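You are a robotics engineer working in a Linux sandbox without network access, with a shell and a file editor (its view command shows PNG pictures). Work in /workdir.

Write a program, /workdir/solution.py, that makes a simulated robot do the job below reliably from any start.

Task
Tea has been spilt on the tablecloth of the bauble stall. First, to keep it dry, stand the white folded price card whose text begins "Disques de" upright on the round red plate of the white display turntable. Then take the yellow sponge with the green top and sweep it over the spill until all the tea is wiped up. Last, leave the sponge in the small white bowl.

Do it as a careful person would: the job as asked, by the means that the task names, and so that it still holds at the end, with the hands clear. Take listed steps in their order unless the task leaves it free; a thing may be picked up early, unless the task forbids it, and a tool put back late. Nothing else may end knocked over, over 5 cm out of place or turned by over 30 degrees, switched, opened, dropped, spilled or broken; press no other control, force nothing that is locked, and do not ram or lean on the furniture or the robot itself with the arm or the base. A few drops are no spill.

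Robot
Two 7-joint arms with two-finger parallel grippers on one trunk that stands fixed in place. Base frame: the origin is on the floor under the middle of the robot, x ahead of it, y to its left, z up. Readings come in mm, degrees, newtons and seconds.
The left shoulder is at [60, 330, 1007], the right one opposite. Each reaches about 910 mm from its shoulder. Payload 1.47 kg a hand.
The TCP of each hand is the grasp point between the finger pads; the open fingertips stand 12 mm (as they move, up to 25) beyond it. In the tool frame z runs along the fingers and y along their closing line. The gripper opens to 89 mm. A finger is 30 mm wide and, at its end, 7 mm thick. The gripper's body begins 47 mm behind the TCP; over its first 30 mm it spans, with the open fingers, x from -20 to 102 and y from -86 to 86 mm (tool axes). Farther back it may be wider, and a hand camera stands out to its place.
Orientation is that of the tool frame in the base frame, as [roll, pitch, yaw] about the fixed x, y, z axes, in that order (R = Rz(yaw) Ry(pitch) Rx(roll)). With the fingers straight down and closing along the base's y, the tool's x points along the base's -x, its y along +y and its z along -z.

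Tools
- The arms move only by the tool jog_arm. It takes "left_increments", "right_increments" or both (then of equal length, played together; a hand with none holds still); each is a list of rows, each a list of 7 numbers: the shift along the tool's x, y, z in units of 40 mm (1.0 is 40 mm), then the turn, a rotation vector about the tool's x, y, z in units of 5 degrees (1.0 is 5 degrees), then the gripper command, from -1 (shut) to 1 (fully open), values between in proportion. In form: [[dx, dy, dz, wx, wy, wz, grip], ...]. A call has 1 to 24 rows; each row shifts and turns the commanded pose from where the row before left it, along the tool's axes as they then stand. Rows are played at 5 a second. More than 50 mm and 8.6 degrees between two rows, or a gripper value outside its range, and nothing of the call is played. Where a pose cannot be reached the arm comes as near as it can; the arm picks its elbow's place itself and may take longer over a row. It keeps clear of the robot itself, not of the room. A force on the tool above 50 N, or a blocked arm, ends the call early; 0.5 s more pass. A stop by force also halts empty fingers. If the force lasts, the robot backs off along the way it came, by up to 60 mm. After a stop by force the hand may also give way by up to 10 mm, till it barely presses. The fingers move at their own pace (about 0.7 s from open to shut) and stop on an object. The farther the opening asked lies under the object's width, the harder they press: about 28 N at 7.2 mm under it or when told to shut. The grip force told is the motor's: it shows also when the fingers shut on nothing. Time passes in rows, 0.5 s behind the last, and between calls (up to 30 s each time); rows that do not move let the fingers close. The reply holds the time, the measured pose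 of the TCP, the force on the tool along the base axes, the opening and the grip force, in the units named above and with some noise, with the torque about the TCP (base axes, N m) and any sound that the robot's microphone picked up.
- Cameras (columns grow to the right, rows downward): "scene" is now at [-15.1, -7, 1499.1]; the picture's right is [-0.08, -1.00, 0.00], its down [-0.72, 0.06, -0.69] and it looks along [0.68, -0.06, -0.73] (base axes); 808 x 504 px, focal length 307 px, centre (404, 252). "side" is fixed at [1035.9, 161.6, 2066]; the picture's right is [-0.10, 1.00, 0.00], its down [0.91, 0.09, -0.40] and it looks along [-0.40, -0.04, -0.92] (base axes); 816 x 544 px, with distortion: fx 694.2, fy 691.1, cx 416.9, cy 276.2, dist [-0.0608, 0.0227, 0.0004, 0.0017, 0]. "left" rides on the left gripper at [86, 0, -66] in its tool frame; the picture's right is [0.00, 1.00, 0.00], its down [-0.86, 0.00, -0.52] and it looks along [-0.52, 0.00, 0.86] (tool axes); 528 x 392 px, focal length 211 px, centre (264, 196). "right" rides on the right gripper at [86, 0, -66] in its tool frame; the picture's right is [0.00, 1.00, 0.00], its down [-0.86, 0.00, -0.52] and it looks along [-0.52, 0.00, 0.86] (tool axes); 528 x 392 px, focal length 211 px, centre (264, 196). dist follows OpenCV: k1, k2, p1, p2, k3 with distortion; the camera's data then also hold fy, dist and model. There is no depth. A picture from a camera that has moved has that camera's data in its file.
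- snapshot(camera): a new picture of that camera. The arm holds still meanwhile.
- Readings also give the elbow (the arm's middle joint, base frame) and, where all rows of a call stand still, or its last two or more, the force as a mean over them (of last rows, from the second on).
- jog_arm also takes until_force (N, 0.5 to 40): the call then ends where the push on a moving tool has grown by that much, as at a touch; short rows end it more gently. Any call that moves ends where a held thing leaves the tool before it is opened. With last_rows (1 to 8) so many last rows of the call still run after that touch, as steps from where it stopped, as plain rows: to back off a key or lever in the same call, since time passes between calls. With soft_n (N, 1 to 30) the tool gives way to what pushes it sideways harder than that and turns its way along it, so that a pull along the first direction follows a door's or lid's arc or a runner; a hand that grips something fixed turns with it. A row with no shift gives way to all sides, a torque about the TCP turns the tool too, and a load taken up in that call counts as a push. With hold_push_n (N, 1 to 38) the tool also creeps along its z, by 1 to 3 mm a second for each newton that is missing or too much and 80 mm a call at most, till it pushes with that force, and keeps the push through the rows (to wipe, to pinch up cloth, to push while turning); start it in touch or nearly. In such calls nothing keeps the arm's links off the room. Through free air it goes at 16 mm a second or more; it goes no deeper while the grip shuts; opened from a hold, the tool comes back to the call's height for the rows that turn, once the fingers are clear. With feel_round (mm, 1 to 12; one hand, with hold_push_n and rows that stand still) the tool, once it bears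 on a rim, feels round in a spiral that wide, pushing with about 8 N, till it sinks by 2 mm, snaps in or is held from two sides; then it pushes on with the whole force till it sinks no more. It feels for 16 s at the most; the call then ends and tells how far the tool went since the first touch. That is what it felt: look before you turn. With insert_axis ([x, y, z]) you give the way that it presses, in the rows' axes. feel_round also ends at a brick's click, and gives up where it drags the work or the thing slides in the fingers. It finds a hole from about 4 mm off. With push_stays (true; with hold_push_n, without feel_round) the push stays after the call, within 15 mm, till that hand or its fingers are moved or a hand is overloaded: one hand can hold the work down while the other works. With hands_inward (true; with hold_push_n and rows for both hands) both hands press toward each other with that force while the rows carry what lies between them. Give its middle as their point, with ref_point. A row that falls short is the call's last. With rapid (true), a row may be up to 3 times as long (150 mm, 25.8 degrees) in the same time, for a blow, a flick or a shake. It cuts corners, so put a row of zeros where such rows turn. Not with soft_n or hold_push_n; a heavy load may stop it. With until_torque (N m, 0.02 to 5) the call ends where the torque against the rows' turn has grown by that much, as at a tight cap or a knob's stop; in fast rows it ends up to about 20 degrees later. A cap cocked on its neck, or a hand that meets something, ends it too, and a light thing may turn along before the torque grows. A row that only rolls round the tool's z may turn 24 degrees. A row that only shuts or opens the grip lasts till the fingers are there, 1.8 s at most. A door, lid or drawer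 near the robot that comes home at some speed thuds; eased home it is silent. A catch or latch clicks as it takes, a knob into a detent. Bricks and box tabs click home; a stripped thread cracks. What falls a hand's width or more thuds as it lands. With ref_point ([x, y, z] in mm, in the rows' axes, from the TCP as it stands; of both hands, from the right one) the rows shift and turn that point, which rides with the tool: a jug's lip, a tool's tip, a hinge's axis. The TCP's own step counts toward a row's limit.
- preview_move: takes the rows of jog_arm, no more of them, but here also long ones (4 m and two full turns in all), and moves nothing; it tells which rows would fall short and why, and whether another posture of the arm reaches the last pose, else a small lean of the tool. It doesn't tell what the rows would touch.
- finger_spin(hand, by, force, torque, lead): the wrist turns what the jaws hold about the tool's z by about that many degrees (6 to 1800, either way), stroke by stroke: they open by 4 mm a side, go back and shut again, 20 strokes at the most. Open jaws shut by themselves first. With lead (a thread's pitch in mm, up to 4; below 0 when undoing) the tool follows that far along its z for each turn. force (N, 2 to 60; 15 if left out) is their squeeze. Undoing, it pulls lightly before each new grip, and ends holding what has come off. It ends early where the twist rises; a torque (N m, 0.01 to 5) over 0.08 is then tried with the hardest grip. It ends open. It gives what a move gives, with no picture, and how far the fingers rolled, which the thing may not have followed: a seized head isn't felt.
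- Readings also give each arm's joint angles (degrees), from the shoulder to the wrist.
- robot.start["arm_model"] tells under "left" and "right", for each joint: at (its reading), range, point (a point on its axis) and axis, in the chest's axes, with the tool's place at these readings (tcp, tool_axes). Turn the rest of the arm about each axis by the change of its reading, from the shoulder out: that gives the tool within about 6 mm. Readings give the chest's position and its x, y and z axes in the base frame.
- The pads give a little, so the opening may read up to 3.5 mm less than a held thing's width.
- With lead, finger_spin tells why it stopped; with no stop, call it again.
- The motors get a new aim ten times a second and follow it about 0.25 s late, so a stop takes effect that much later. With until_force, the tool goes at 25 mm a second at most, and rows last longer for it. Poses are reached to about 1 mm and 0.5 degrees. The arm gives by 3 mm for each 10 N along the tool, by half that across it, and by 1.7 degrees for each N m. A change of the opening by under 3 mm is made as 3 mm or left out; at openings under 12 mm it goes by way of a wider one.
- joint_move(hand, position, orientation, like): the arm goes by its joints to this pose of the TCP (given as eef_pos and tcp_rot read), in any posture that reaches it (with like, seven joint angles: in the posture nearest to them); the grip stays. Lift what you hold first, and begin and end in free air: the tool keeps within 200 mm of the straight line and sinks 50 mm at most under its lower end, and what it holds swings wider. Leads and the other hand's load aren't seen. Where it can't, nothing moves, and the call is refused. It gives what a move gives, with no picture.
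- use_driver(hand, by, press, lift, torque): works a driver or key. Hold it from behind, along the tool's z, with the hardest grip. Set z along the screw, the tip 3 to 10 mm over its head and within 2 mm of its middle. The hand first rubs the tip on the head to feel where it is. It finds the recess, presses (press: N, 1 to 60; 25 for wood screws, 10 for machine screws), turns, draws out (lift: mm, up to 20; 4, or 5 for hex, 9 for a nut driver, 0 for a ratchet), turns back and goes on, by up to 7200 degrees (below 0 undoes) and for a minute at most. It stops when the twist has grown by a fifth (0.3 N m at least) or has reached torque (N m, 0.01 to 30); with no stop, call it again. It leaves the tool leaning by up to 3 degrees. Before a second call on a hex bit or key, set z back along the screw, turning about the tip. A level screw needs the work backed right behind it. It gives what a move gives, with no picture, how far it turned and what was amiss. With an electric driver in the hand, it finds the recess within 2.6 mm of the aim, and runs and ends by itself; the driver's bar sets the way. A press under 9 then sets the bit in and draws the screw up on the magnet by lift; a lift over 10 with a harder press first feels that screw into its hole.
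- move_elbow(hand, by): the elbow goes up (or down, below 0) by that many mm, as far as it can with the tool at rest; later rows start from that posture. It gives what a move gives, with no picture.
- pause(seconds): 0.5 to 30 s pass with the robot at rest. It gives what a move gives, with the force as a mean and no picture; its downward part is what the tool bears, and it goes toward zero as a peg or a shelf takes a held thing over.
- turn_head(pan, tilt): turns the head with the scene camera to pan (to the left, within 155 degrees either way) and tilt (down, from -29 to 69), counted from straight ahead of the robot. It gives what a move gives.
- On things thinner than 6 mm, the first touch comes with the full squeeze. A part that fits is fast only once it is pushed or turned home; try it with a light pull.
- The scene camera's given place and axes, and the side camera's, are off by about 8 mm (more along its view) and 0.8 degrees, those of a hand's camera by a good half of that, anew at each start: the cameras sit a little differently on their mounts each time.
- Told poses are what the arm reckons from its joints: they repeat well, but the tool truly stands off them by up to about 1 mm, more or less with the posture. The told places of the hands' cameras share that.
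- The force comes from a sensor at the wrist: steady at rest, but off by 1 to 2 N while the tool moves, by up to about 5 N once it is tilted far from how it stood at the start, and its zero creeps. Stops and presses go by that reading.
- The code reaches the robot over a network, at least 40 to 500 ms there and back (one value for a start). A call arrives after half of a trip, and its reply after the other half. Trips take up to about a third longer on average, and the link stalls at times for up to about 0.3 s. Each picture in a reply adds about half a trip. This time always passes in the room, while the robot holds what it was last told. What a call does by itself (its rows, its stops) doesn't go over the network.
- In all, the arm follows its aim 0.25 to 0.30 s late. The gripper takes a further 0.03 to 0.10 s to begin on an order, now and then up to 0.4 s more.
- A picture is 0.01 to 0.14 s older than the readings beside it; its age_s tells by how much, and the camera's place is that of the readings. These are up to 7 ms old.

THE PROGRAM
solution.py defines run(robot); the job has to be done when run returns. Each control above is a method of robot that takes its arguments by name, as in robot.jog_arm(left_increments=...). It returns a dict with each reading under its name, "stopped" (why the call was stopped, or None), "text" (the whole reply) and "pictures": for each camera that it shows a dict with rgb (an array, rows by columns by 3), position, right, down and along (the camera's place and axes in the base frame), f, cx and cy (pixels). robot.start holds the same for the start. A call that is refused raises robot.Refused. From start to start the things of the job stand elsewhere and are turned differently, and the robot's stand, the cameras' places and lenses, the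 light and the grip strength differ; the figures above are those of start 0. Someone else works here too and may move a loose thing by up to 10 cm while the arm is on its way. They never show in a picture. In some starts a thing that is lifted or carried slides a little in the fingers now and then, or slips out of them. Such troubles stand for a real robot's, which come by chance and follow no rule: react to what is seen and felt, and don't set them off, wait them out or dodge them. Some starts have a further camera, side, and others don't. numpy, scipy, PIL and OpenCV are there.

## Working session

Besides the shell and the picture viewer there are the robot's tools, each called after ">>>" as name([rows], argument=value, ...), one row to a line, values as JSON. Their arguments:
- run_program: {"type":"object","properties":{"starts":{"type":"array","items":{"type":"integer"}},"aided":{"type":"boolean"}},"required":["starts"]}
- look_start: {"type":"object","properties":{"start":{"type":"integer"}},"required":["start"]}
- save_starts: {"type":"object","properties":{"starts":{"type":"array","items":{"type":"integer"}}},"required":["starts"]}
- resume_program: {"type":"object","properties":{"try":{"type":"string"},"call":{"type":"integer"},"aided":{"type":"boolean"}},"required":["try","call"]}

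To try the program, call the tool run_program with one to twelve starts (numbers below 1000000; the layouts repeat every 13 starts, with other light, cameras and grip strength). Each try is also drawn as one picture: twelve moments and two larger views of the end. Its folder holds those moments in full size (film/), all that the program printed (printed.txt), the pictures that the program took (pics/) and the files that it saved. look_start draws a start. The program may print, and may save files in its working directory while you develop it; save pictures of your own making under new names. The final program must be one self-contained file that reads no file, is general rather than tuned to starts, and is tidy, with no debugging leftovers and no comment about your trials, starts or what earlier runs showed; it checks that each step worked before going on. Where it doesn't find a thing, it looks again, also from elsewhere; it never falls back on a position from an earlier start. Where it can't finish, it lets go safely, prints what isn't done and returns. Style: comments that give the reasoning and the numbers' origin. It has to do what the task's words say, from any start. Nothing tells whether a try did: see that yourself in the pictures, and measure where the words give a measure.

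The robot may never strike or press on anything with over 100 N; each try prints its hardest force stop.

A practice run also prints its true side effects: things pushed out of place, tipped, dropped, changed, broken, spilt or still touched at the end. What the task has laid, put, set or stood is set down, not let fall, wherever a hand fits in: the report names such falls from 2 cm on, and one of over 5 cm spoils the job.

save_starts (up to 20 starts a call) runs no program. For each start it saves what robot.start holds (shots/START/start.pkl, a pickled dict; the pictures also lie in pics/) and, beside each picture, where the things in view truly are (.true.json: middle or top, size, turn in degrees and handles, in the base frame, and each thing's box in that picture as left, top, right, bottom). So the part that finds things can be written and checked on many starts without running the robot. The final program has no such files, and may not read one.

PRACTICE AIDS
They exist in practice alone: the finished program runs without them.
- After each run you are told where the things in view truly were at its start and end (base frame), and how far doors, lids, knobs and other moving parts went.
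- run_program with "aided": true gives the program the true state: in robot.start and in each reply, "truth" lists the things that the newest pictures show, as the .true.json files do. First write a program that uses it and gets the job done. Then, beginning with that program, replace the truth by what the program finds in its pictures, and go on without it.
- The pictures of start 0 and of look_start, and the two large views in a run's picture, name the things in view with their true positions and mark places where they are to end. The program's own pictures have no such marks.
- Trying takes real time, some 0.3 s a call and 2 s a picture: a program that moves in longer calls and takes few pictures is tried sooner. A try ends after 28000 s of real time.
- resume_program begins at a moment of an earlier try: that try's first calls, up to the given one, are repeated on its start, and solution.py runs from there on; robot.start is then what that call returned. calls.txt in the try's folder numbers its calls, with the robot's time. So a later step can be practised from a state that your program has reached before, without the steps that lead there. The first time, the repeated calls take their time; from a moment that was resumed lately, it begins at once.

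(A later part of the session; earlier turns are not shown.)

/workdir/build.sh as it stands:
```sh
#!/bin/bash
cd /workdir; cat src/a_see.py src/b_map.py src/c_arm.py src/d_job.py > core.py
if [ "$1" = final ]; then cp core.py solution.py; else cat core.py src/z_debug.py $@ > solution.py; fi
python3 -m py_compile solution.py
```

```bash
cd /workdir && for r in 30 32; do echo == $r; grep -n ">>\|tumbled" runs/039_start$r/moves.txt | cut -c1-200; done
```

```text
== 30
82:>> DROP at [636. 489. 878.] r 63 c[681,401,787]y19.0t90 s[585,44,766] b[614,200,774] p[612,540,796]
83:>> Looking again: injected drop
105:   tumbled 0.86 [680. 401. 785.] [-1.    0.02  0.01] c[681,401,787]y19.0t90 s[585,44, 36 s
118:   tumbled 0.87 [680.5 403.  786. ] [-1.    0.01  0.  ] c[681,401,787]y19.0t90 s[585,44, 32 s
133:>> Looking again: the card had tumbled
171:>> STANDS c[609,542,833]y-60.0t0 s[585,44,766] b[614,200,774] p[612,540,796]
196:>> DROP at [635. 490. 874.] r 68 c[627,506,833]y110.0t0 s[585,44,766] b[614,200,774] p[612,540,796]
197:>> Looking again: injected drop
233:>> STANDS c[609,546,833]y120.0t0 s[585,44,766] b[614,200,774] p[612,540,796]
259:>> DROP at [573. 467. 874.] r 104 c[547,381,787]y-14.0t90 s[585,44,766] b[614,200,774] p[612,540,796]
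260:>> Looking again: injected drop
282:   tumbled 0.73 [549.5 384.  786. ] [-1.    0.07  0.04] c[547,381,787]y-14.0t90 s[585,44 38 s
295:   tumbled 0.81 [548. 382. 786.] [-1.   -0.01 -0.04] c[547,381,787]y-14.0t90 s[585,44 34 s
308:>> Looking again: the card had tumbled
346:>> STANDS c[614,543,833]y60.0t0 s[585,44,766] b[614,200,774] p[612,540,796]
== 32
82:>> DROP at [596. 468. 877.] r 83 c[636,387,787]y-144.0t90 s[506,37,766] b[516,170,774] p[567,522,796]
83:>> Looking again: injected drop
102:   tumbled 0.88 [639.5 383.  787. ] [1.   0.03 0.07] c[636,387,787]y-144.0t90 s[506,3 34 s
115:   tumbled 0.95 [636.5 387.5 787. ] [-1.    0.01  0.01] c[636,387,787]y-144.0t90 s[506,3 33 s
127:>> Looking again: the card had tumbled
166:>> STANDS c[569,520,833]y120.0t0 s[506,37,766] b[516,170,774] p[567,522,796]
191:>> DROP at [581. 497. 874.] r 57 c[598,465,833]y120.0t0 s[506,37,766] b[516,170,774] p[567,522,796]
192:>> Looking again: injected drop
228:>> STANDS c[569,522,833]y120.0t0 s[506,37,766] b[516,170,774] p[567,522,796]
253:>> DROP at [621. 464. 874.] r 90 c[687,394,787]y-140.0t90 s[506,37,766] b[516,170,774] p[567,522,796]
254:>> Looking again: injected drop
273:   tumbled 0.87 [688.  393.5 785.5] [-1.   -0.01 -0.05] c[687,394,787]y-140.0t90 s[506,3 41 s
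286:   tumbled 0.89 [687.5 394.  786. ] [-1. -0. -0.] c[687,394,787]y-140.0t90 s[506,3 36 s
301:>> Looking again: the card had tumbled
339:>> STANDS c[568,522,833]y121.0t0 s[506,37,766] b[516,170,774] p[567,522,796]
```

```bash
cd /workdir && sed -n 104,132p runs/039_start27/moves.txt | cut -c1-330; sed -n 80,86p runs/039_start27/calls.txt | cut -c1-700
```

```text
>> DROP at [635. 330. 874.] r 65 c[623,110,787]y-111.0t0 s[710,200,766] b[560,200,774] p[638,385,796]
>> Looking again: injected drop
71 pause {'seconds': 0.5}
72 pause {'seconds': 0.7}
73 t131.3 l 3  [643.1,153.0,859.9] [-180.0,-0.1,-102.1] [-0.3,0.2,0.0] 61.5 0.1 q [3,33,16,89,-10,58,-78]  
74 t132.6 l 3  [642.3,153.4,915.4] [-180.0,-0.1,-102.1] [0.1,0.4,0.0] 61.5 0.0 q [3,30,17,85,-9,65,-79]  
75 t136.6 l 13  [549.5,83.6,923.6] [179.6,-24.4,-16.8] [-0.3,0.9,-0.1] 61.5 0.0 q [16,4,10,128,-11,23,19]  
76 snap left pic 20 c[623,110,787]y-111.0t0 s[710,200,766] b[560,200,774] p[638,385,796]
   mounting left 14 1755 [-4.32  0.25  9.06  0.06  0.11 -0.33]
77 t138.9 l 5  [568.0,246.6,917.0] [-179.6,-35.7,-17.0] [0.0,1.2,0.2] 61.5 0.0 q [12,-1,0,143,33,3,-37]  
78 snap left pic 21 c[623,110,787]y-111.0t0 s[710,200,766] b[560,200,774] p[638,385,796]
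   mounting left 15 2242 [-4.51  0.39  8.85  0.04  0.08 -0.37]
   fit card 2 0.83 [624. 110. 750.] 69.2 err [1. 0.] 0.2 0.7s
   plan card left [ 624.  110.  813. -111.    0.] None
79 t145.1 l 16  [624.0,109.3,869.3] [-179.8,-0.2,-110.8] [-0.1,0.4,-0.3] 61.5 0.1 q [17,31,4,90,-2,58,-88]  
80 snap left pic 22 c[623,110,787]y-111.0t0 s[710,200,766] b[560,200,774] p[638,385,796]
   mounting left 16 2377 [-4.42  0.21  8.82  0.05  0.08 -0.37]
   fit card 1 0.76 [624. 110. 750.] 68.5 err [1. 0.] -0.5 0.1s
81 t146.6 l 1  [624.1,110.7,858.0] [179.7,0.3,-111.5] [0.0,0.1,0.1] 61.5 0.1 q [17,32,4,90,-3,57,-88]  
82 t149.0 l 8 {'until_force': 4} [623.6,110.0,813.5] [-179.8,-0.1,-111.4] [-0.1,0.3,0.1] 61.5 0.1 q [17,35,4,93,-3,50,-88]  
83 t151.1 l 13  [624.1,110.5,814.6] [-179.7,-0.1,-111.4] [0.5,1.3,2.1] 22.9 3.3 q [17,35,4,93,-3,50,-88] stopped in row 7 (left hand): the force on the tool passed its limit a c[623,108,787]y-111.0t0 s[710,200,766] b[560,200,774] p[638,385,796]
84 t153.8 l 3  [623.4,109.9,850.8] [180.0,-0.1,-111.4] [-0.3,0.5,0.1] 17.7 5.4 q [17,32,5,91,-3,55,-88]  c[622,108,824]y-111.0t0 s[710,200,766] b[560,200,774] p[638,385,796]
85 t157.1 l 13  [636.5,384.1,874.4] [180.0,-0.2,-80.2] [-0.5,0.1,-0.4] 17.7 5.6 q [-1,26,-4,97,2,56,-87]  c[636,382,848]y-80.0t0 s[710,200,766] b[560,200,774] p[638,385,796]
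86 snap left pic 23 c[636,383,848]y-80.0t0 s[710,200,766] b[560,200,774] p[638,385,796]
   mounting left 16 2377 [-4.42  0.21  8.82  0.05  0.08 -0.37]
   fit plate 1 0.96 [638.  384.5 750. ] 0.0 err [ 0.  -0.5] 0.0s
87 t159.8 l 14 {'until_force': 2} [637.1,384.5,859.6] [180.0,-0.1,-80.2] [-0.4,0.3,0.6] 17.7 6.0 q [-1,27,-4,98,2,54,-87] stopped in row 10 (left hand): the force on the tool changed by as muc c[637,382,833]y-80.0t0 s[710,200,766] b[560,200,774] p[638,385,796]
88 t161.4 l 3  [637.1,384.9,859.3] [-180.0,0.1,-80.1] [-0.3,0.1,0.1] 62.1 0.1 q [-1,27,-4,98,2,54,-87]  
89 t162.7 l 3  [636.6,385.0,914.4] [-180.0,0.1,-80.1] [-0.1,0.4,-0.1] 62.1 0.0 q [-1,23,-4,94,2,61,-86]  
80 145.2 s snapshot
81 146.6 s jog_arm
82 149.0 s jog_arm
83 151.1 s jog_arm
84 153.8 s jog_arm
85 157.1 s jog_arm
86 157.1 s snapshot
```

```bash
cd /workdir && grep -l "passed its limit" runs/*/moves.txt; grep -H "passed its limit" runs/*/moves.txt | cut -c1-260; echo; echo "card grips:"; grep -h " 13  \[" runs/02[0-9]*/moves.txt runs/03*/moves.txt | awk '$9>15 && $9<25' | wc -l; grep -h -E " [lr] 13  \[" runs/03*/moves.txt | head -3 | cut -c1-200
```

```text
runs/036_start59/moves.txt
runs/039_start27/moves.txt
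runs/036_start59/moves.txt:52 t97.9 r 19  [598.3,-306.9,875.8] [174.9,-4.2,57.3] [-2.2,-0.3,-5.3] 34.5 0.3 q [29,16,-28,115,12,43,-63] stopped in row 4 (right hand): the force on the tool passed its limit  c[1184,-291,838]y-124.0t120 s[621,-41,766] b[555,166,7
runs/036_start59/moves.txt:>> Looking again: stopped in row 4 (right hand): the force on the tool passed its limit at 404 N (the readings ar
runs/039_start27/moves.txt:83 t151.1 l 13  [624.1,110.5,814.6] [-179.7,-0.1,-111.4] [0.5,1.3,2.1] 22.9 3.3 q [17,35,4,93,-3,50,-88] stopped in row 7 (left hand): the force on the tool passed its limit a c[623,108,787]y-111.0t0 s[710,200,766] b[560,200,774] p[6

card grips:
1
50 t106.7 r 13  [526.5,-345.3,817.7] [179.9,-34.7,-46.0] [-0.3,-0.2,0.3] 17.8 6.2 q [-18,8,22,139,-77,29,117]  c[524,-343,788]y-47.0t0 s[615,-33,766] b[655,100,774] p[588,273,796]
67 t150.5 l 13  [444.5,49.0,927.2] [-179.9,-21.4,-24.9] [0.5,-0.6,0.3] 88.9 0.1 q [21,-8,15,140,-5,26,17]  
82 t181.2 l 13  [536.0,78.8,813.8] [-179.8,0.4,40.0] [0.5,-0.5,0.0] 17.8 6.5 q [-6,30,37,110,-23,47,83]  c[537,80,788]y40.0t0 s[615,-33,766] b[655,100,774] p[588,273,796]
```

```bash
cd /workdir && ls runs/039_start27 runs/039_start27/film; cat runs/039_start27/printed.txt
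```

```text
runs/039_start27:
calls.txt
film
film.png
log.pkl
moves.txt
pics
printed.txt
solution.py

runs/039_start27/film:
00_0s.png
01_22s.png
02_41s.png
03_69s.png
04_89s.png
05_108s.png
06_131s.png
07_157s.png
08_187s.png
09_235s.png
10_276s.png
11_324s.png
Looking again: stopped in row 18 (left hand): the held thing left the tool; the commanded pose is now the meas
Looking again: injected drop
Looking again: injected drop
Looking again: injected drop
```

```bash
cd /workdir && ./build.sh final && cmp core.py solution.py && wc -l solution.py
```

```text
1454 solution.py
```

>>> run_program(starts=[100,101,102,103,104,105,106,107,108,109,110,111])

```text
start 100: the program ran to its end; ended at 543 s after 213 calls; force stops 0; side effects: none; picture: runs/040_start100/film.png
truly, at the start (base frame, mm): christmas disc price card middle [527.0, -251.0, 787.0], turned -81.0 degrees; turntable top [560.0, 397.0, 796.0], turned -85.0 degrees; sponge middle [618.0, -11.0, 766.0]; weighing bowl middle [720.0, 179.0, 774.0], turned -38.0 degrees; turntable switch middle [478.0, 397.0, 767.0], slid to 0.0 (shut 0.0, open 14.0); turntable plate middle [560.0, 397.0, 792.0], turned to 0.0 degrees (shut 0.0, open 360.0); display turntable middle [560.0, 397.0, 768.0], turned -85.0 degrees; bauble middle [741.0, -97.0, 814.0], turned -27.0 degrees; acrylic disc middle [644.0, -337.0, 751.0], turned -52.0 degrees; bauble cap middle [757.0, -65.0, 823.0], turned -27.0 degrees; acrylic disc middle [567.0, -403.0, 751.0], turned -60.0 degrees; bauble middle [770.0, -203.0, 787.0], turned -32.0 degrees; bauble middle [753.0, -273.0, 790.0], turned -33.0 degrees; bauble cap middle [773.0, -243.0, 797.0], turned -33.0 degrees; wooden peg middle [463.0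, -463.0, 746.0], turned -90.0 degrees; bauble cap middle [788.0, -173.0, 794.0], turned -32.0 degrees
truly, at the end (base frame, mm): christmas disc price card middle [561.0, 397.0, 833.0], turned -80.0 degrees; turntable top [560.0, 397.0, 796.0], turned -85.0 degrees; sponge middle [733.0, 176.0, 800.0]; weighing bowl middle [720.0, 179.0, 774.0], turned -38.0 degrees; wooden peg middle [463.0, -463.0, 746.0], turned -90.0 degrees; turntable switch middle [478.0, 397.0, 767.0], slid to 0.0 (shut 0.0, open 14.0); eighteen euro price card middle [535.0, -598.0, 753.0], turned -86.0 degrees; turntable plate middle [560.0, 397.0, 792.0], turned to -0.1 degrees (shut 0.0, open 360.0); display turntable middle [560.0, 397.0, 768.0], turned -85.0 degrees; bauble middle [629.0, -622.0, 797.0], turned -56.0 degrees; acrylic disc middle [600.0, -506.0, 751.0], turned -70.0 degrees; acrylic disc middle [567.0, -403.0, 751.0], turned -60.0 degrees; speckled card stand middle [639.0, -610.0, 761.0], turned -89.0 degrees; bauble middle [630.0, -739.0, 797.0], turned -64.0 degrees; acrylic disc middle [669.0, -441.0, 751.0], turned -62.0 degrees; dotted card stand middle [636.0, -732.0, 761.0], turned -95.0 degrees
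truly, parts that move: turntable switch slides from 0 (shut) to 14 (open) mm: 0 at the start, 0 to 0 on the way, 0 at the end; turntable plate turns from 0 (shut) to 360 (open) degrees: 0 at the start, -0.1 to 0 on the way, -0.1 at the end
Looking again: stopped in row 9 (left hand): the held thing left the tool; the commanded pose is now the measu
Looking again: stopped in row 21 (left hand): the held thing left the tool; the commanded pose is now the meas
Looking again: stopped in row 5 (left hand): the held thing left the tool; the commanded pose is now the measu
Done.

start 101: the program ran to its end; ended at 344 s after 149 calls; force stops 0; side effects: none; picture: runs/040_start101/film.png
truly, at the start (base frame, mm): christmas disc price card middle [565.0, -303.0, 787.0], turned -56.0 degrees; turntable top [576.0, 336.0, 796.0], turned -29.0 degrees; sponge middle [578.0, -7.0, 766.0]; weighing bowl middle [523.0, 154.0, 774.0], turned 77.0 degrees; turntable switch middle [531.0, 268.0, 767.0], slid to 0.0 (shut 0.0, open 14.0); turntable plate middle [576.0, 336.0, 792.0], turned to 0.0 degrees (shut 0.0, open 360.0); display turntable middle [576.0, 336.0, 768.0], turned -29.0 degrees; bauble cap middle [764.0, 51.0, 795.0], turned -25.0 degrees; bauble middle [749.0, 20.0, 786.0], turned -25.0 degrees
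truly, at the end (base frame, mm): christmas disc price card middle [576.0, 336.0, 833.0], turned -60.0 degrees; turntable top [576.0, 336.0, 796.0], turned -29.0 degrees; sponge middle [532.0, 164.0, 800.0]; weighing bowl middle [524.0, 154.0, 774.0], turned 75.0 degrees; wooden peg middle [463.0, -463.0, 746.0], turned -90.0 degrees; eighteen euro price card middle [535.0, -598.0, 753.0], turned -86.0 degrees; bauble cap middle [643.0, -630.0, 830.0], turned -56.0 degrees; bauble middle [629.0, -622.0, 797.0], turned -56.0 degrees; acrylic disc middle [600.0, -506.0, 751.0], turned -70.0 degrees; acrylic disc middle [567.0, -403.0, 751.0], turned -60.0 degrees; turntable plate middle [576.0, 336.0, 792.0], turned to 0.0 degrees (shut 0.0, open 360.0); speckled card stand middle [639.0, -610.0, 761.0], turned -89.0 degrees; display turntable middle [576.0, 336.0, 768.0], turned -29.0 degrees; bauble cap middle [642.0, -745.0, 831.0], turned -64.0 degrees; bauble middle [630.0, -739.0, 797.0], turned -64.0 degrees; turntable switch middle [531.0, 268.0, 767.0], slid to 0.0 (shut 0.0, open 14.0)
truly, parts that move: turntable switch slides from 0 (shut) to 14 (open) mm: 0 at the start, 0 to 0 on the way, 0 at the end; turntable plate turns from 0 (shut) to 360 (open) degrees: 0 at the start, 0 to 0.1 on the way, 0 at the end
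Done.

start 102: the program did not end by itself; ended at 142 s after 65 calls; force stops 0; side effects: sponge was laid on the spill, not wiped over it; picture: runs/040_start102/film.png
truly, at the start (base frame, mm): christmas disc price card middle [558.0, -246.0, 787.0], turned 161.0 degrees; turntable top [619.0, 379.0, 796.0], turned 158.0 degrees; sponge middle [531.0, -2.0, 766.0]; weighing bowl middle [640.0, 167.0, 774.0], turned 57.0 degrees; turntable plate middle [619.0, 379.0, 792.0], turned to 0.0 degrees (shut 0.0, open 360.0); display turntable middle [619.0, 379.0, 768.0], turned 158.0 degrees; bauble cap middle [764.0, 51.0, 795.0], turned -25.0 degrees; bauble middle [749.0, 20.0, 786.0], turned -25.0 degrees; bauble middle [741.0, -97.0, 814.0], turned -27.0 degrees; turntable switch middle [657.0, 452.0, 767.0], slid to 0.0 (shut 0.0, open 14.0); acrylic disc middle [644.0, -337.0, 751.0], turned -52.0 degrees; acrylic disc middle [567.0, -403.0, 751.0], turned -60.0 degrees; bauble cap middle [757.0, -65.0, 823.0], turned -27.0 degrees; bauble middle [753.0, -273.0, 790.0], turned -33.0 degrees; bauble middle [770.0, -203.0, 787.0], turned -32.0 degrees; wooden peg middle [463.0, -463.0, 746.0], turned -90.0 degrees
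truly, at the end (base frame, mm): christmas disc price card middle [621.0, 380.0, 833.0], turned -120.0 degrees; turntable top [619.0, 379.0, 796.0], turned 157.0 degrees; sponge middle [531.0, -2.0, 766.0]; weighing bowl middle [640.0, 167.0, 774.0], turned 57.0 degrees; turntable plate middle [619.0, 379.0, 792.0], turned to -0.3 degrees (shut 0.0, open 360.0); display turntable middle [619.0, 379.0, 768.0], turned 158.0 degrees; turntable switch middle [657.0, 452.0, 767.0], slid to 0.0 (shut 0.0, open 14.0); wooden peg middle [463.0, -463.0, 746.0], turned -90.0 degrees; eighteen euro price card middle [535.0, -598.0, 753.0], turned -86.0 degrees; bauble cap middle [643.0, -630.0, 830.0], turned -56.0 degrees; bauble middle [629.0, -622.0, 797.0], turned -56.0 degrees; acrylic disc middle [600.0, -506.0, 751.0], turned -70.0 degrees; acrylic disc middle [567.0, -403.0, 751.0], turned -60.0 degrees; speckled card stand middle [639.0, -610.0, 761.0], turned -89.0 degrees; bauble cap middle [642.0, -745.0, 831.0], turned -64.0 degrees; cash box key middle [771.0, 727.0, 790.0], turned to 0.0 degrees (shut 0.0, open 90.0)
truly, parts that move: turntable plate turns from 0 (shut) to 360 (open) degrees: 0 at the start, -0.3 to 0 on the way, -0.3 at the end; turntable switch slides from 0 (shut) to 14 (open) mm: 0 at the start, 0 to 0 on the way, 0 at the end; cash box key turns from 0 (shut) to 90 (open) degrees: 0 at the start, 0 to 0 on the way, 0 at the end

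start 103: the program ran to its end; ended at 370 s after 166 calls; force stops 0; side effects: none; picture: runs/040_start103/film.png
truly, at the start (base frame, mm): christmas disc price card middle [511.0, -295.0, 787.0], turned 92.0 degrees; turntable top [565.0, 547.0, 796.0], turned -152.0 degrees; sponge middle [500.0, 33.0, 766.0]; weighing bowl middle [485.0, 305.0, 774.0], turned 176.0 degrees; bauble middle [691.0, -96.0, 814.0], turned -27.0 degrees; bauble cap middle [707.0, -65.0, 823.0], turned -27.0 degrees; bauble middle [699.0, 20.0, 786.0], turned -25.0 degrees; bauble middle [720.0, -203.0, 787.0], turned -32.0 degrees; bauble cap middle [738.0, -173.0, 794.0], turned -32.0 degrees; bauble cap middle [723.0, -243.0, 797.0], turned -33.0 degrees; bauble cap middle [714.0, 51.0, 795.0], turned -25.0 degrees; acrylic disc middle [594.0, -337.0, 751.0], turned -52.0 degrees; bauble middle [703.0, -273.0, 790.0], turned -33.0 degrees; acrylic disc middle [517.0, -403.0, 751.0], turned -60.0 degrees; bauble middle [792.0, -95.0, 801.0], turned -32.0 degrees; bauble middle [768.0, -246.0, 787.0], turned -87.0 degrees
truly, at the end (base frame, mm): christmas disc price card middle [569.0, 546.0, 833.0], turned 120.0 degrees; turntable top [565.0, 547.0, 796.0], turned -152.0 degrees; sponge middle [491.0, 315.0, 799.0]; weighing bowl middle [485.0, 304.0, 774.0], turned 176.0 degrees; turntable plate middle [565.0, 547.0, 792.0], turned to 0.1 degrees (shut 0.0, open 360.0); bauble cap middle [593.0, -629.0, 830.0], turned -56.0 degrees; wooden peg middle [413.0, -463.0, 746.0], turned -90.0 degrees; eighteen euro price card middle [485.0, -598.0, 753.0], turned -86.0 degrees; display turntable middle [565.0, 547.0, 768.0], turned -152.0 degrees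; turntable switch middle [533.0, 622.0, 767.0], slid to 0.0 (shut 0.0, open 14.0); bauble middle [579.0, -622.0, 797.0], turned -56.0 degrees; acrylic disc middle [550.0, -506.0, 751.0], turned -70.0 degrees; acrylic disc middle [517.0, -403.0, 751.0], turned -60.0 degrees; speckled card stand middle [589.0, -610.0, 761.0], turned -89.0 degrees; bauble cap middle [699.0, -581.0, 831.0], turned -60.0 degrees; bauble middle [580.0, -738.0, 797.0], turned -64.0 degrees
truly, parts that move: turntable plate turns from 0 (shut) to 360 (open) degrees: 0 at the start, 0 to 0.1 on the way, 0.1 at the end; cash box key turns from 0 (shut) to 90 (open) degrees: 0 at the start, 0 to 0 on the way, 0 at the end; cash box lid turns from 0 (shut) to 105 (open) degrees: -0 at the start, -0 to -0 on the way, -0 at the end; turntable switch slides from 0 (shut) to 14 (open) mm: 0 at the start, 0 to 0 on the way, 0 at the end
Looking again: stopped in row 7 (left hand): the held thing left the tool; the commanded pose is now the measu
Done.

start 104: the program ran to its end; ended at 459 s after 199 calls; force stops 0; side effects: none; picture: runs/040_start104/film.png
truly, at the start (base frame, mm): christmas disc price card middle [600.0, -243.0, 787.0], turned -159.0 degrees; turntable top [621.0, 458.0, 796.0], turned -103.0 degrees; sponge middle [730.0, 152.0, 766.0]; weighing bowl middle [565.0, 11.0, 774.0], turned -149.0 degrees; bauble middle [741.0, -97.0, 814.0], turned -27.0 degrees; turntable plate middle [621.0, 458.0, 792.0], turned to 0.0 degrees (shut 0.0, open 360.0); turntable switch middle [543.0, 483.0, 767.0], slid to 0.0 (shut 0.0, open 14.0); bauble cap middle [757.0, -65.0, 823.0], turned -27.0 degrees; acrylic disc middle [644.0, -337.0, 751.0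], turned -52.0 degrees; acrylic disc middle [567.0, -403.0, 751.0], turned -60.0 degrees; display turntable middle [621.0, 458.0, 768.0], turned -103.0 degrees; bauble middle [753.0, -273.0, 790.0], turned -33.0 degrees; bauble middle [770.0, -203.0, 787.0], turned -32.0 degrees; bauble cap middle [773.0, -243.0, 797.0], turned -33.0 degrees; wooden peg middle [463.0, -463.0, 746.0], turned -90.0 degrees; bauble cap middle [788.0, -173.0, 794.0], turned -32.0 degrees
truly, at the end (base frame, mm): christmas disc price card middle [624.0, 457.0, 833.0], turned 100.0 degrees; turntable top [621.0, 458.0, 796.0], turned -102.0 degrees; sponge middle [576.0, 5.0, 799.0]; weighing bowl middle [565.0, 11.0, 774.0], turned -149.0 degrees; wooden peg middle [463.0, -463.0, 746.0], turned -90.0 degrees; turntable switch middle [543.0, 483.0, 767.0], slid to 0.0 (shut 0.0, open 14.0); eighteen euro price card middle [535.0, -598.0, 753.0], turned -86.0 degrees; bauble cap middle [643.0, -630.0, 830.0], turned -56.0 degrees; turntable plate middle [621.0, 458.0, 792.0], turned to 1.3 degrees (shut 0.0, open 360.0); bauble middle [629.0, -622.0, 797.0], turned -56.0 degrees; acrylic disc middle [600.0, -506.0, 751.0], turned -70.0 degrees; display turntable middle [621.0, 458.0, 768.0], turned -103.0 degrees; acrylic disc middle [567.0, -403.0, 751.0], turned -60.0 degrees; speckled card stand middle [639.0, -610.0, 761.0], turned -89.0 degrees; bauble middle [630.0, -739.0, 797.0], turned -64.0 degrees; acrylic disc middle [669.0, -441.0, 751.0], turned -62.0 degrees
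truly, parts that move: turntable plate turns from 0 (shut) to 360 (open) degrees: 0 at the start, 0 to 1.3 on the way, 1.3 at the end; turntable switch slides from 0 (shut) to 14 (open) mm: 0 at the start, 0 to 0 on the way, 0 at the end; cash box key turns from 0 (shut) to 90 (open) degrees: 0 at the start, 0 to 0 on the way, 0 at the end
Looking again: stopped in row 3 (right hand): the held thing left the tool; the commanded pose is now the meas
Looking again: stopped in row 13 (left hand): the held thing left the tool; the commanded pose is now the meas
Done.

start 105: the program did not end by itself; ended at 105 s after 59 calls; force stops 0; side effects: sponge was laid on the spill, not wiped over it; picture: runs/040_start105/film.png
truly, at the start (base frame, mm): christmas disc price card middle [516.0, -231.0, 787.0], turned -59.0 degrees; turntable top [638.0, 385.0, 796.0], turned 72.0 degrees; sponge middle [710.0, 200.0, 766.0]; weighing bowl middle [560.0, 200.0, 774.0], turned -90.0 degrees; bauble middle [741.0, -47.0, 814.0], turned -27.0 degrees; acrylic disc middle [644.0, -287.0, 751.0], turned -52.0 degrees; acrylic disc middle [567.0, -353.0, 751.0], turned -60.0 degrees; bauble cap middle [757.0, -15.0, 823.0], turned -27.0 degrees; bauble middle [753.0, -223.0, 790.0], turned -33.0 degrees; bauble middle [770.0, -153.0, 787.0], turned -32.0 degrees; bauble cap middle [773.0, -193.0, 797.0], turned -33.0 degrees; wooden peg middle [463.0, -413.0, 746.0], turned -90.0 degrees; bauble cap middle [788.0, -123.0, 794.0], turned -32.0 degrees; bauble middle [749.0, 70.0, 786.0], turned -25.0 degrees; bauble middle [754.0, -303.0, 789.0], turned -36.0 degrees; bauble cap middle [776.0, -273.0, 795.0], turned -36.0 degrees
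truly, at the end (base frame, mm): christmas disc price card middle [600.0, -190.0, 787.0], turned -57.0 degrees; turntable top [638.0, 385.0, 796.0], turned 72.0 degrees; sponge middle [710.0, 200.0, 766.0]; weighing bowl middle [560.0, 200.0, 774.0], turned -90.0 degrees; eighteen euro price card middle [535.0, -548.0, 753.0], turned -86.0 degrees; bauble cap middle [643.0, -580.0, 830.0], turned -56.0 degrees; wooden peg middle [463.0, -413.0, 746.0], turned -90.0 degrees; bauble middle [629.0, -572.0, 797.0], turned -56.0 degrees; acrylic disc middle [600.0, -456.0, 751.0], turned -70.0 degrees; bauble cap middle [642.0, -695.0, 831.0], turned -64.0 degrees; speckled card stand middle [639.0, -560.0, 761.0], turned -89.0 degrees; bauble middle [630.0, -689.0, 797.0], turned -64.0 degrees; turntable plate middle [638.0, 385.0, 792.0], turned to 0.0 degrees (shut 0.0, open 360.0); acrylic disc middle [567.0, -353.0, 751.0], turned -60.0 degrees; display turntable middle [638.0, 385.0, 768.0], turned 72.0 degrees; dotted card stand middle [636.0, -682.0, 761.0], turned -95.0 degrees
truly, parts that move: turntable plate turns from 0 (shut) to 360 (open) degrees: 0 at the start, 0 to 0 on the way, 0 at the end; turntable switch slides from 0 (shut) to 14 (open) mm: 0 at the start, 0 to 0 on the way, 0 at the end

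start 106: the program ran to its end; ended at 285 s after 149 calls; force stops 0; side effects: none; picture: runs/040_start106/film.png
truly, at the start (base frame, mm): christmas disc price card middle [461.0, -222.0, 787.0], turned -93.0 degrees; turntable top [514.0, 434.0, 796.0], turned -45.0 degrees; sponge middle [468.0, 103.0, 766.0]; weighing bowl middle [608.0, 152.0, 774.0], turned -112.0 degrees; turntable switch middle [452.0, 381.0, 767.0], slid to 0.0 (shut 0.0, open 14.0); bauble middle [691.0, -97.0, 814.0], turned -27.0 degrees; bauble cap middle [707.0, -65.0, 823.0], turned -27.0 degrees; turntable plate middle [514.0, 434.0, 792.0], turned to 0.0 degrees (shut 0.0, open 360.0); display turntable middle [514.0, 434.0, 768.0], turned -45.0 degrees; bauble middle [699.0, 20.0, 786.0], turned -25.0 degrees; bauble middle [720.0, -203.0, 787.0], turned -32.0 degrees; bauble cap middle [738.0, -173.0, 794.0], turned -32.0 degrees; bauble cap middle [714.0, 51.0, 795.0], turned -25.0 degrees; bauble cap middle [723.0, -243.0, 797.0], turned -33.0 degrees; bauble middle [703.0, -273.0, 790.0], turned -33.0 degrees; acrylic disc middle [594.0, -337.0, 751.0], turned -52.0 degrees
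truly, at the end (base frame, mm): christmas disc price card middle [514.0, 434.0, 833.0], turned -40.0 degrees; turntable top [514.0, 434.0, 796.0], turned -46.0 degrees; sponge middle [618.0, 160.0, 800.0]; weighing bowl middle [608.0, 152.0, 774.0], turned -112.0 degrees; turntable plate middle [514.0, 434.0, 792.0], turned to -0.8 degrees (shut 0.0, open 360.0); bauble cap middle [593.0, -630.0, 830.0], turned -56.0 degrees; wooden peg middle [413.0, -463.0, 746.0], turned -90.0 degrees; eighteen euro price card middle [485.0, -598.0, 753.0], turned -86.0 degrees; display turntable middle [514.0, 434.0, 768.0], turned -45.0 degrees; bauble middle [579.0, -622.0, 797.0], turned -56.0 degrees; turntable switch middle [452.0, 381.0, 767.0], slid to 0.0 (shut 0.0, open 14.0); acrylic disc middle [550.0, -506.0, 751.0], turned -70.0 degrees; acrylic disc middle [517.0, -403.0, 751.0], turned -60.0 degrees; speckled card stand middle [589.0, -610.0, 761.0], turned -89.0 degrees; bauble cap middle [592.0, -745.0, 831.0], turned -64.0 degrees; bauble cap middle [699.0, -581.0, 831.0], turned -60.0 degrees
truly, parts that move: turntable switch slides from 0 (shut) to 14 (open) mm: 0 at the start, 0 to 0 on the way, 0 at the end; turntable plate turns from 0 (shut) to 360 (open) degrees: 0 at the start, -0.8 to 0 on the way, -0.8 at the end
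Done.

start 107: the program ran to its end; ended at 394 s after 167 calls; force stops 0; side effects: none; picture: runs/040_start107/film.png
truly, at the start (base frame, mm): christmas disc price card middle [524.0, -343.0, 787.0], turned -47.0 degrees; turntable top [588.0, 273.0, 796.0], turned 117.0 degrees; sponge middle [615.0, -33.0, 766.0]; weighing bowl middle [655.0, 100.0, 774.0], turned -96.0 degrees; turntable plate middle [588.0, 273.0, 792.0], turned to 0.0 degrees (shut 0.0, open 360.0); display turntable middle [588.0, 273.0, 768.0], turned 117.0 degrees; turntable switch middle [664.0, 304.0, 767.0], slid to 0.0 (shut 0.0, open 14.0); bauble cap middle [764.0, 1.0, 795.0], turned -25.0 degrees; acrylic disc middle [567.0, -453.0, 751.0], turned -60.0 degrees; bauble middle [741.0, -147.0, 814.0], turned -27.0 degrees; acrylic disc middle [644.0, -387.0, 751.0], turned -52.0 degrees; bauble middle [749.0, -30.0, 786.0], turned -25.0 degrees; bauble cap middle [757.0, -115.0, 823.0], turned -27.0 degrees; wooden peg middle [463.0, -513.0, 746.0], turned -90.0 degrees; bauble middle [753.0, -323.0, 790.0], turned -33.0 degrees; bauble middle [770.0, -253.0, 787.0], turned -32.0 degrees
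truly, at the end (base frame, mm): christmas disc price card middle [586.0, 272.0, 833.0], turned 80.0 degrees; turntable top [588.0, 273.0, 796.0], turned 118.0 degrees; sponge middle [665.0, 109.0, 799.0]; weighing bowl middle [655.0, 100.0, 774.0], turned -96.0 degrees; wooden peg middle [463.0, -513.0, 746.0], turned -90.0 degrees; eighteen euro price card middle [535.0, -648.0, 753.0], turned -86.0 degrees; acrylic disc middle [567.0, -453.0, 751.0], turned -60.0 degrees; acrylic disc middle [600.0, -556.0, 751.0], turned -70.0 degrees; bauble cap middle [643.0, -680.0, 830.0], turned -56.0 degrees; bauble middle [629.0, -672.0, 797.0], turned -56.0 degrees; speckled card stand middle [639.0, -660.0, 761.0], turned -89.0 degrees; acrylic disc middle [669.0, -491.0, 751.0], turned -62.0 degrees; acrylic disc middle [644.0, -387.0, 751.0], turned -52.0 degrees; turntable plate middle [588.0, 273.0, 792.0], turned to 0.5 degrees (shut 0.0, open 360.0); bauble cap middle [642.0, -795.0, 831.0], turned -64.0 degrees; display turntable middle [588.0, 273.0, 768.0], turned 117.0 degrees
truly, parts that move: turntable plate turns from 0 (shut) to 360 (open) degrees: 0 at the start, 0 to 0.5 on the way, 0.5 at the end; turntable switch slides from 0 (shut) to 14 (open) mm: 0 at the start, 0 to 0 on the way, 0 at the end
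Looking again: the right arm fell short
Done.

start 108: the program ran to its end; ended at 368 s after 160 calls; force stops 0; side effects: none; picture: runs/040_start108/film.png
truly, at the start (base frame, mm): christmas disc price card middle [522.0, -217.0, 787.0], turned 3.0 degrees; turntable top [612.0, 540.0, 796.0], turned 4.0 degrees; sponge middle [585.0, 44.0, 766.0]; weighing bowl middle [614.0, 200.0, 774.0], turned 169.0 degrees; turntable switch middle [611.0, 458.0, 767.0], slid to 0.0 (shut 0.0, open 14.0); bauble middle [741.0, -46.0, 814.0], turned -27.0 degrees; acrylic disc middle [644.0, -287.0, 751.0], turned -52.0 degrees; acrylic disc middle [567.0, -353.0, 751.0], turned -60.0 degrees; bauble cap middle [757.0, -15.0, 823.0], turned -27.0 degrees; turntable plate middle [612.0, 540.0, 792.0], turned to 0.0 degrees (shut 0.0, open 360.0); bauble middle [753.0, -223.0, 790.0], turned -33.0 degrees; display turntable middle [612.0, 540.0, 768.0], turned 4.0 degrees; bauble middle [770.0, -153.0, 787.0], turned -32.0 degrees; bauble cap middle [773.0, -193.0, 797.0], turned -33.0 degrees; wooden peg middle [463.0, -413.0, 746.0], turned -90.0 degrees; bauble cap middle [788.0, -123.0, 794.0], turned -32.0 degrees
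truly, at the end (base frame, mm): christmas disc price card middle [612.0, 537.0, 833.0], turned -59.0 degrees; turntable top [612.0, 540.0, 796.0], turned 4.0 degrees; sponge middle [623.0, 210.0, 801.0]; weighing bowl middle [614.0, 200.0, 774.0], turned 170.0 degrees; eighteen euro price card middle [535.0, -548.0, 753.0], turned -86.0 degrees; wooden peg middle [463.0, -413.0, 746.0], turned -90.0 degrees; turntable plate middle [612.0, 540.0, 792.0], turned to -0.2 degrees (shut 0.0, open 360.0); bauble cap middle [643.0, -579.0, 830.0], turned -56.0 degrees; bauble middle [629.0, -572.0, 797.0], turned -56.0 degrees; display turntable middle [612.0, 540.0, 768.0], turned 4.0 degrees; turntable switch middle [611.0, 458.0, 767.0], slid to 0.0 (shut 0.0, open 14.0); acrylic disc middle [600.0, -456.0, 751.0], turned -70.0 degrees; speckled card stand middle [639.0, -560.0, 761.0], turned -89.0 degrees; bauble middle [630.0, -688.0, 797.0], turned -64.0 degrees; acrylic disc middle [567.0, -353.0, 751.0], turned -60.0 degrees; dotted card stand middle [636.0, -682.0, 761.0], turned -95.0 degrees
truly, parts that move: turntable switch slides from 0 (shut) to 14 (open) mm: 0 at the start, 0 to 0 on the way, 0 at the end; turntable plate turns from 0 (shut) to 360 (open) degrees: 0 at the start, -0.2 to 0 on the way, -0.2 at the end; cash box key turns from 0 (shut) to 90 (open) degrees: 0 at the start, 0 to 0 on the way, 0 at the end; cash box lid turns from 0 (shut) to 105 (open) degrees: -0 at the start, -0 to -0 on the way, -0 at the end
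Done.

start 109: the program did not end by itself; ended at 87 s after 48 calls; force stops 0; side effects: sponge was laid on the spill, not wiped over it; picture: runs/040_start109/film.png
truly, at the start (base frame, mm): christmas disc price card middle [617.0, -298.0, 787.0], turned -56.0 degrees; turntable top [561.0, 309.0, 796.0], turned 44.0 degrees; sponge middle [594.0, -43.0, 766.0]; weighing bowl middle [580.0, 106.0, 774.0], turned -8.0 degrees; turntable plate middle [561.0, 309.0, 792.0], turned to 0.0 degrees (shut 0.0, open 360.0); turntable switch middle [613.0, 245.0, 767.0], slid to 0.0 (shut 0.0, open 14.0); display turntable middle [561.0, 309.0, 768.0], turned 44.0 degrees; wooden peg middle [463.0, -513.0, 746.0], turned -90.0 degrees; eighteen euro price card middle [535.0, -648.0, 753.0], turned -86.0 degrees; bauble cap middle [643.0, -680.0, 830.0], turned -56.0 degrees; bauble middle [629.0, -672.0, 797.0], turned -56.0 degrees; acrylic disc middle [600.0, -556.0, 751.0], turned -70.0 degrees; bauble cap middle [764.0, 1.0, 795.0], turned -25.0 degrees; bauble middle [749.0, -30.0, 786.0], turned -25.0 degrees; acrylic disc middle [567.0, -453.0, 751.0], turned -60.0 degrees; bauble cap middle [642.0, -795.0, 831.0], turned -64.0 degrees
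truly, at the end (base frame, mm): christmas disc price card middle [617.0, -298.0, 787.0], turned -56.0 degrees; turntable top [561.0, 309.0, 796.0], turned 44.0 degrees; sponge middle [594.0, -43.0, 766.0]; weighing bowl middle [580.0, 106.0, 774.0], turned -8.0 degrees; acrylic disc middle [644.0, -387.0, 751.0], turned -52.0 degrees; bauble middle [753.0, -323.0, 790.0], turned -33.0 degrees; bauble cap middle [773.0, -293.0, 797.0], turned -33.0 degrees; bauble middle [770.0, -253.0, 787.0], turned -32.0 degrees; bauble middle [754.0, -403.0, 789.0], turned -36.0 degrees; acrylic disc middle [567.0, -453.0, 751.0], turned -60.0 degrees; bauble cap middle [776.0, -373.0, 795.0], turned -36.0 degrees; bauble cap middle [788.0, -223.0, 794.0], turned -32.0 degrees; bauble middle [741.0, -147.0, 814.0], turned -27.0 degrees; bauble middle [818.0, -297.0, 787.0], turned -87.0 degrees; acrylic disc middle [669.0, -491.0, 751.0], turned -62.0 degrees; bauble middle [814.0, -373.0, 797.0], turned -41.0 degrees
truly, parts that move: turntable plate turns from 0 (shut) to 360 (open) degrees: 0 at the start, 0 to 0 on the way, 0 at the end; turntable switch slides from 0 (shut) to 14 (open) mm: 0 at the start, 0 to 0 on the way, 0 at the end

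start 110: the program ran to its end; ended at 367 s after 159 calls; force stops 0; side effects: none; picture: runs/040_start110/film.png
truly, at the start (base frame, mm): christmas disc price card middle [464.0, -216.0, 787.0], turned 70.0 degrees; turntable top [567.0, 522.0, 796.0], turned -43.0 degrees; sponge middle [506.0, 37.0, 766.0]; weighing bowl middle [516.0, 170.0, 774.0], turned -91.0 degrees; bauble middle [691.0, -47.0, 814.0], turned -27.0 degrees; bauble cap middle [707.0, -15.0, 823.0], turned -27.0 degrees; bauble middle [720.0, -153.0, 787.0], turned -32.0 degrees; bauble cap middle [738.0, -123.0, 794.0], turned -32.0 degrees; bauble cap middle [723.0, -193.0, 797.0], turned -33.0 degrees; turntable switch middle [506.0, 467.0, 767.0], slid to 0.0 (shut 0.0, open 14.0); bauble middle [703.0, -223.0, 790.0], turned -33.0 degrees; acrylic disc middle [594.0, -287.0, 751.0], turned -52.0 degrees; bauble middle [699.0, 70.0, 786.0], turned -25.0 degrees; bauble cap middle [714.0, 101.0, 795.0], turned -25.0 degrees; acrylic disc middle [517.0, -353.0, 751.0], turned -60.0 degrees; bauble cap middle [726.0, -273.0, 795.0], turned -36.0 degrees
truly, at the end (base frame, mm): christmas disc price card middle [572.0, 517.0, 833.0], turned 100.0 degrees; turntable top [567.0, 522.0, 796.0], turned -43.0 degrees; sponge middle [524.0, 180.0, 799.0]; weighing bowl middle [516.0, 170.0, 774.0], turned -91.0 degrees; bauble cap middle [593.0, -580.0, 830.0], turned -56.0 degrees; turntable plate middle [567.0, 522.0, 792.0], turned to -0.0 degrees (shut 0.0, open 360.0); turntable switch middle [506.0, 467.0, 767.0], slid to 0.0 (shut 0.0, open 14.0); eighteen euro price card middle [485.0, -548.0, 753.0], turned -86.0 degrees; bauble middle [579.0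, -572.0, 797.0], turned -56.0 degrees; display turntable middle [567.0, 522.0, 768.0], turned -43.0 degrees; wooden peg middle [413.0, -413.0, 746.0], turned -90.0 degrees; bauble cap middle [592.0, -695.0, 831.0], turned -64.0 degrees; acrylic disc middle [550.0, -456.0, 751.0], turned -70.0 degrees; speckled card stand middle [589.0, -560.0, 761.0], turned -89.0 degrees; bauble middle [580.0, -689.0, 797.0], turned -64.0 degrees; acrylic disc middle [517.0, -353.0, 751.0], turned -60.0 degrees
truly, parts that move: turntable switch slides from 0 (shut) to 14 (open) mm: 0 at the start, 0 to 0 on the way, 0 at the end; turntable plate turns from 0 (shut) to 360 (open) degrees: 0 at the start, 0 to 0 on the way, -0 at the end; cash box key turns from 0 (shut) to 90 (open) degrees: 0 at the start, 0 to 0 on the way, 0 at the end
Looking again: stopped in row 21 (left hand): the held thing left the tool; the commanded pose is now the meas
Done.

start 111: the program did not end by itself; ended at 183 s after 86 calls; force stops 0; side effects: sponge was laid on the spill, not wiped over it; picture: runs/040_start111/film.png
truly, at the start (base frame, mm): christmas disc price card middle [554.0, -313.0, 787.0], turned 74.0 degrees; turntable top [632.0, 407.0, 796.0], turned -145.0 degrees; sponge middle [621.0, -41.0, 766.0]; weighing bowl middle [555.0, 166.0, 774.0], turned -93.0 degrees; bauble middle [741.0, -146.0, 814.0], turned -27.0 degrees; bauble cap middle [757.0, -115.0, 823.0], turned -27.0 degrees; bauble middle [749.0, -30.0, 786.0], turned -25.0 degrees; turntable plate middle [632.0, 407.0, 792.0], turned to 0.0 degrees (shut 0.0, open 360.0); bauble cap middle [764.0, 1.0, 795.0], turned -25.0 degrees; bauble middle [770.0, -253.0, 787.0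], turned -32.0 degrees; acrylic disc middle [644.0, -387.0, 751.0], turned -52.0 degrees; display turntable middle [632.0, 407.0, 768.0], turned -145.0 degrees; bauble cap middle [788.0, -223.0, 794.0], turned -32.0 degrees; bauble cap middle [773.0, -293.0, 797.0], turned -33.0 degrees; bauble middle [753.0, -323.0, 790.0], turned -33.0 degrees; acrylic disc middle [567.0, -453.0, 751.0], turned -60.0 degrees
truly, at the end (base frame, mm): christmas disc price card middle [541.0, -280.0, 787.0], turned -40.0 degrees; turntable top [632.0, 407.0, 796.0], turned -145.0 degrees; sponge middle [621.0, -41.0, 766.0]; weighing bowl middle [555.0, 166.0, 774.0], turned -93.0 degrees; acrylic disc middle [644.0, -387.0, 751.0], turned -52.0 degrees; acrylic disc middle [567.0, -453.0, 751.0], turned -60.0 degrees; bauble middle [753.0, -323.0, 790.0], turned -33.0 degrees; bauble cap middle [773.0, -293.0, 797.0], turned -33.0 degrees; bauble middle [770.0, -253.0, 787.0], turned -32.0 degrees; bauble middle [741.0, -146.0, 814.0], turned -27.0 degrees; bauble middle [754.0, -403.0, 789.0], turned -36.0 degrees; bauble cap middle [788.0, -223.0, 794.0], turned -32.0 degrees; acrylic disc middle [669.0, -491.0, 751.0], turned -62.0 degrees; bauble cap middle [757.0, -115.0, 823.0], turned -27.0 degrees; wooden peg middle [463.0, -513.0, 746.0], turned -90.0 degrees; bauble middle [818.0, -296.0, 787.0], turned -87.0 degrees
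truly, parts that move: turntable plate turns from 0 (shut) to 360 (open) degrees: 0 at the start, 0 to 0 on the way, 0 at the end; turntable switch slides from 0 (shut) to 14 (open) mm: 0 at the start, 0 to 0 on the way, 0 at the end
Looking again: stopped in row 7 (right hand): the held thing left the tool; the commanded pose is now the meas
Looking again: stopped in row 5 (right hand): the held thing left the tool; the commanded pose is now the meas
```

```bash
cd /workdir; for s in 102 105 109 111; do echo "=== $s"; ls -la --time-style=full-iso runs/040_start$s | tail -n +4; echo "-- printed"; cat runs/040_start$s/printed.txt; echo "-- calls"; tail -4 runs/040_start$s/calls.txt; ls --time-style=full-iso -l runs/040_start$s/pics | tail -2; done
```

```text
=== 102
-rw-r--r--   1 agent agent    1210 1970-01-01 00:00:00.000000000 +0000 calls.txt
drwxr-xr-x   2 agent agent    4096 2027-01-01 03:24:02.771607394 +0000 film
-rw-r--r--   1 agent agent 1694500 1970-01-01 00:00:00.000000000 +0000 film.png
drwxr-xr-x   2 agent agent    4096 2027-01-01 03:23:53.911606971 +0000 pics
-rw-r--r--   1 agent agent       0 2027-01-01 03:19:08.613213692 +0000 printed.txt
-rw-r--r--   1 agent agent   74036 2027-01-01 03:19:08.295925419 +0000 solution.py
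-- printed
-- calls
62 138.9 s jog_arm
63 139.1 s snapshot
64 141.2 s jog_arm
65 141.4 s snapshot
-rw-r--r-- 1 agent agent    198 1970-01-01 00:00:00.000000000 +0000 084_left.json
-rw-r--r-- 1 agent agent 334468 1970-01-01 00:00:00.000000000 +0000 084_left.png
=== 105
-rw-r--r--   1 agent agent    1085 1970-01-01 00:00:00.000000000 +0000 calls.txt
drwxr-xr-x   2 agent agent    4096 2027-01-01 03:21:27.527599972 +0000 film
-rw-r--r--   1 agent agent 1698005 1970-01-01 00:00:00.000000000 +0000 film.png
drwxr-xr-x   2 agent agent    4096 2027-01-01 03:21:11.475143190 +0000 pics
-rw-r--r--   1 agent agent       0 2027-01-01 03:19:07.619168210 +0000 printed.txt
-rw-r--r--   1 agent agent   74036 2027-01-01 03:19:07.260083685 +0000 solution.py
-- printed
-- calls
56 99.4 s jog_arm
57 99.4 s snapshot
58 101.9 s jog_arm
59 105.3 s jog_arm
-rw-r--r-- 1 agent agent    201 1970-01-01 00:00:00.000000000 +0000 071_right.json
-rw-r--r-- 1 agent agent 324657 1970-01-01 00:00:00.000000000 +0000 071_right.png
=== 109
-rw-r--r--   1 agent agent     877 1970-01-01 00:00:00.000000000 +0000 calls.txt
drwxr-xr-x   2 agent agent    4096 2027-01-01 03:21:04.711598882 +0000 film
-rw-r--r--   1 agent agent 1803178 1970-01-01 00:00:00.000000000 +0000 film.png
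drwxr-xr-x   2 agent agent    4096 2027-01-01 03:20:40.040457789 +0000 pics
-rw-r--r--   1 agent agent       0 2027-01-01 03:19:08.390609900 +0000 printed.txt
-rw-r--r--   1 agent agent   74036 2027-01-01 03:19:08.084825854 +0000 solution.py
-- printed
-- calls
45 83.1 s jog_arm
46 83.2 s snapshot
47 84.8 s jog_arm
48 87.3 s jog_arm
-rw-r--r-- 1 agent agent    198 1970-01-01 00:00:00.000000000 +0000 058_right.json
-rw-r--r-- 1 agent agent 408590 1970-01-01 00:00:00.000000000 +0000 058_right.png
=== 111
-rw-r--r--   1 agent agent    1597 1970-01-01 00:00:00.000000000 +0000 calls.txt
drwxr-xr-x   2 agent agent    4096 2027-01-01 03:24:46.575609488 +0000 film
-rw-r--r--   1 agent agent 1718348 1970-01-01 00:00:00.000000000 +0000 film.png
drwxr-xr-x   2 agent agent    4096 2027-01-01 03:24:06.119607554 +0000 pics
-rw-r--r--   1 agent agent     222 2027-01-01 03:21:42.950889182 +0000 printed.txt
-rw-r--r--   1 agent agent   74036 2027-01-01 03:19:07.601117023 +0000 solution.py
-- printed
Looking again: stopped in row 7 (right hand): the held thing left the tool; the commanded pose is now the meas
Looking again: stopped in row 5 (right hand): the held thing left the tool; the commanded pose is now the meas
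-- calls
83 175.2 s jog_arm
84 178.3 s jog_arm
85 180.8 s jog_arm
86 182.5 s jog_arm
-rw-r--r-- 1 agent agent    200 1970-01-01 00:00:00.000000000 +0000 098_right.json
-rw-r--r-- 1 agent agent 305996 1970-01-01 00:00:00.000000000 +0000 098_right.png
```

```bash
nproc; free -m; cat /sys/fs/cgroup/memory.max /sys/fs/cgroup/memory.peak /sys/fs/cgroup/memory.events 2>/dev/null; cat /sys/fs/cgroup/memory/memory.limit_in_bytes /sys/fs/cgroup/memory/memory.max_usage_in_bytes /sys/fs/cgroup/memory/memory.oom_control 2>/dev/null; df -h /workdir /tmp | cat; ulimit -a | head -20
```

```text
2
               total        used        free      shared  buff/cache   available
Mem:            3984         304        3747          13         113        3680
Swap:              0           0           0
9223372036854771712
4012552192
oom_kill_disable 0
under_oom 0
oom_kill 0
Filesystem      Size  Used Avail Use% Mounted on
/dev/vda        252G  5.5G   76G   7% /
/dev/vda        252G  5.5G   76G   7% /
real-time non-blocking time  (microseconds, -R) unlimited
core file size              (blocks, -c) 0
data seg size               (kbytes, -d) unlimited
scheduling priority                 (-e) 0
file size                   (blocks, -f) unlimited
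pending signals                     (-i) 15873
max locked memory           (kbytes, -l) 8192
max memory size             (kbytes, -m) unlimited
open files                          (-n) 20000
pipe size                (512 bytes, -p) 8
POSIX message queues         (bytes, -q) 819200
real-time priority                  (-r) 0
stack size                  (kbytes, -s) 8192
cpu time                   (seconds, -t) unlimited
max user processes                  (-u) 15873
virtual memory              (kbytes, -v) unlimited
file locks                          (-x) unlimited
```

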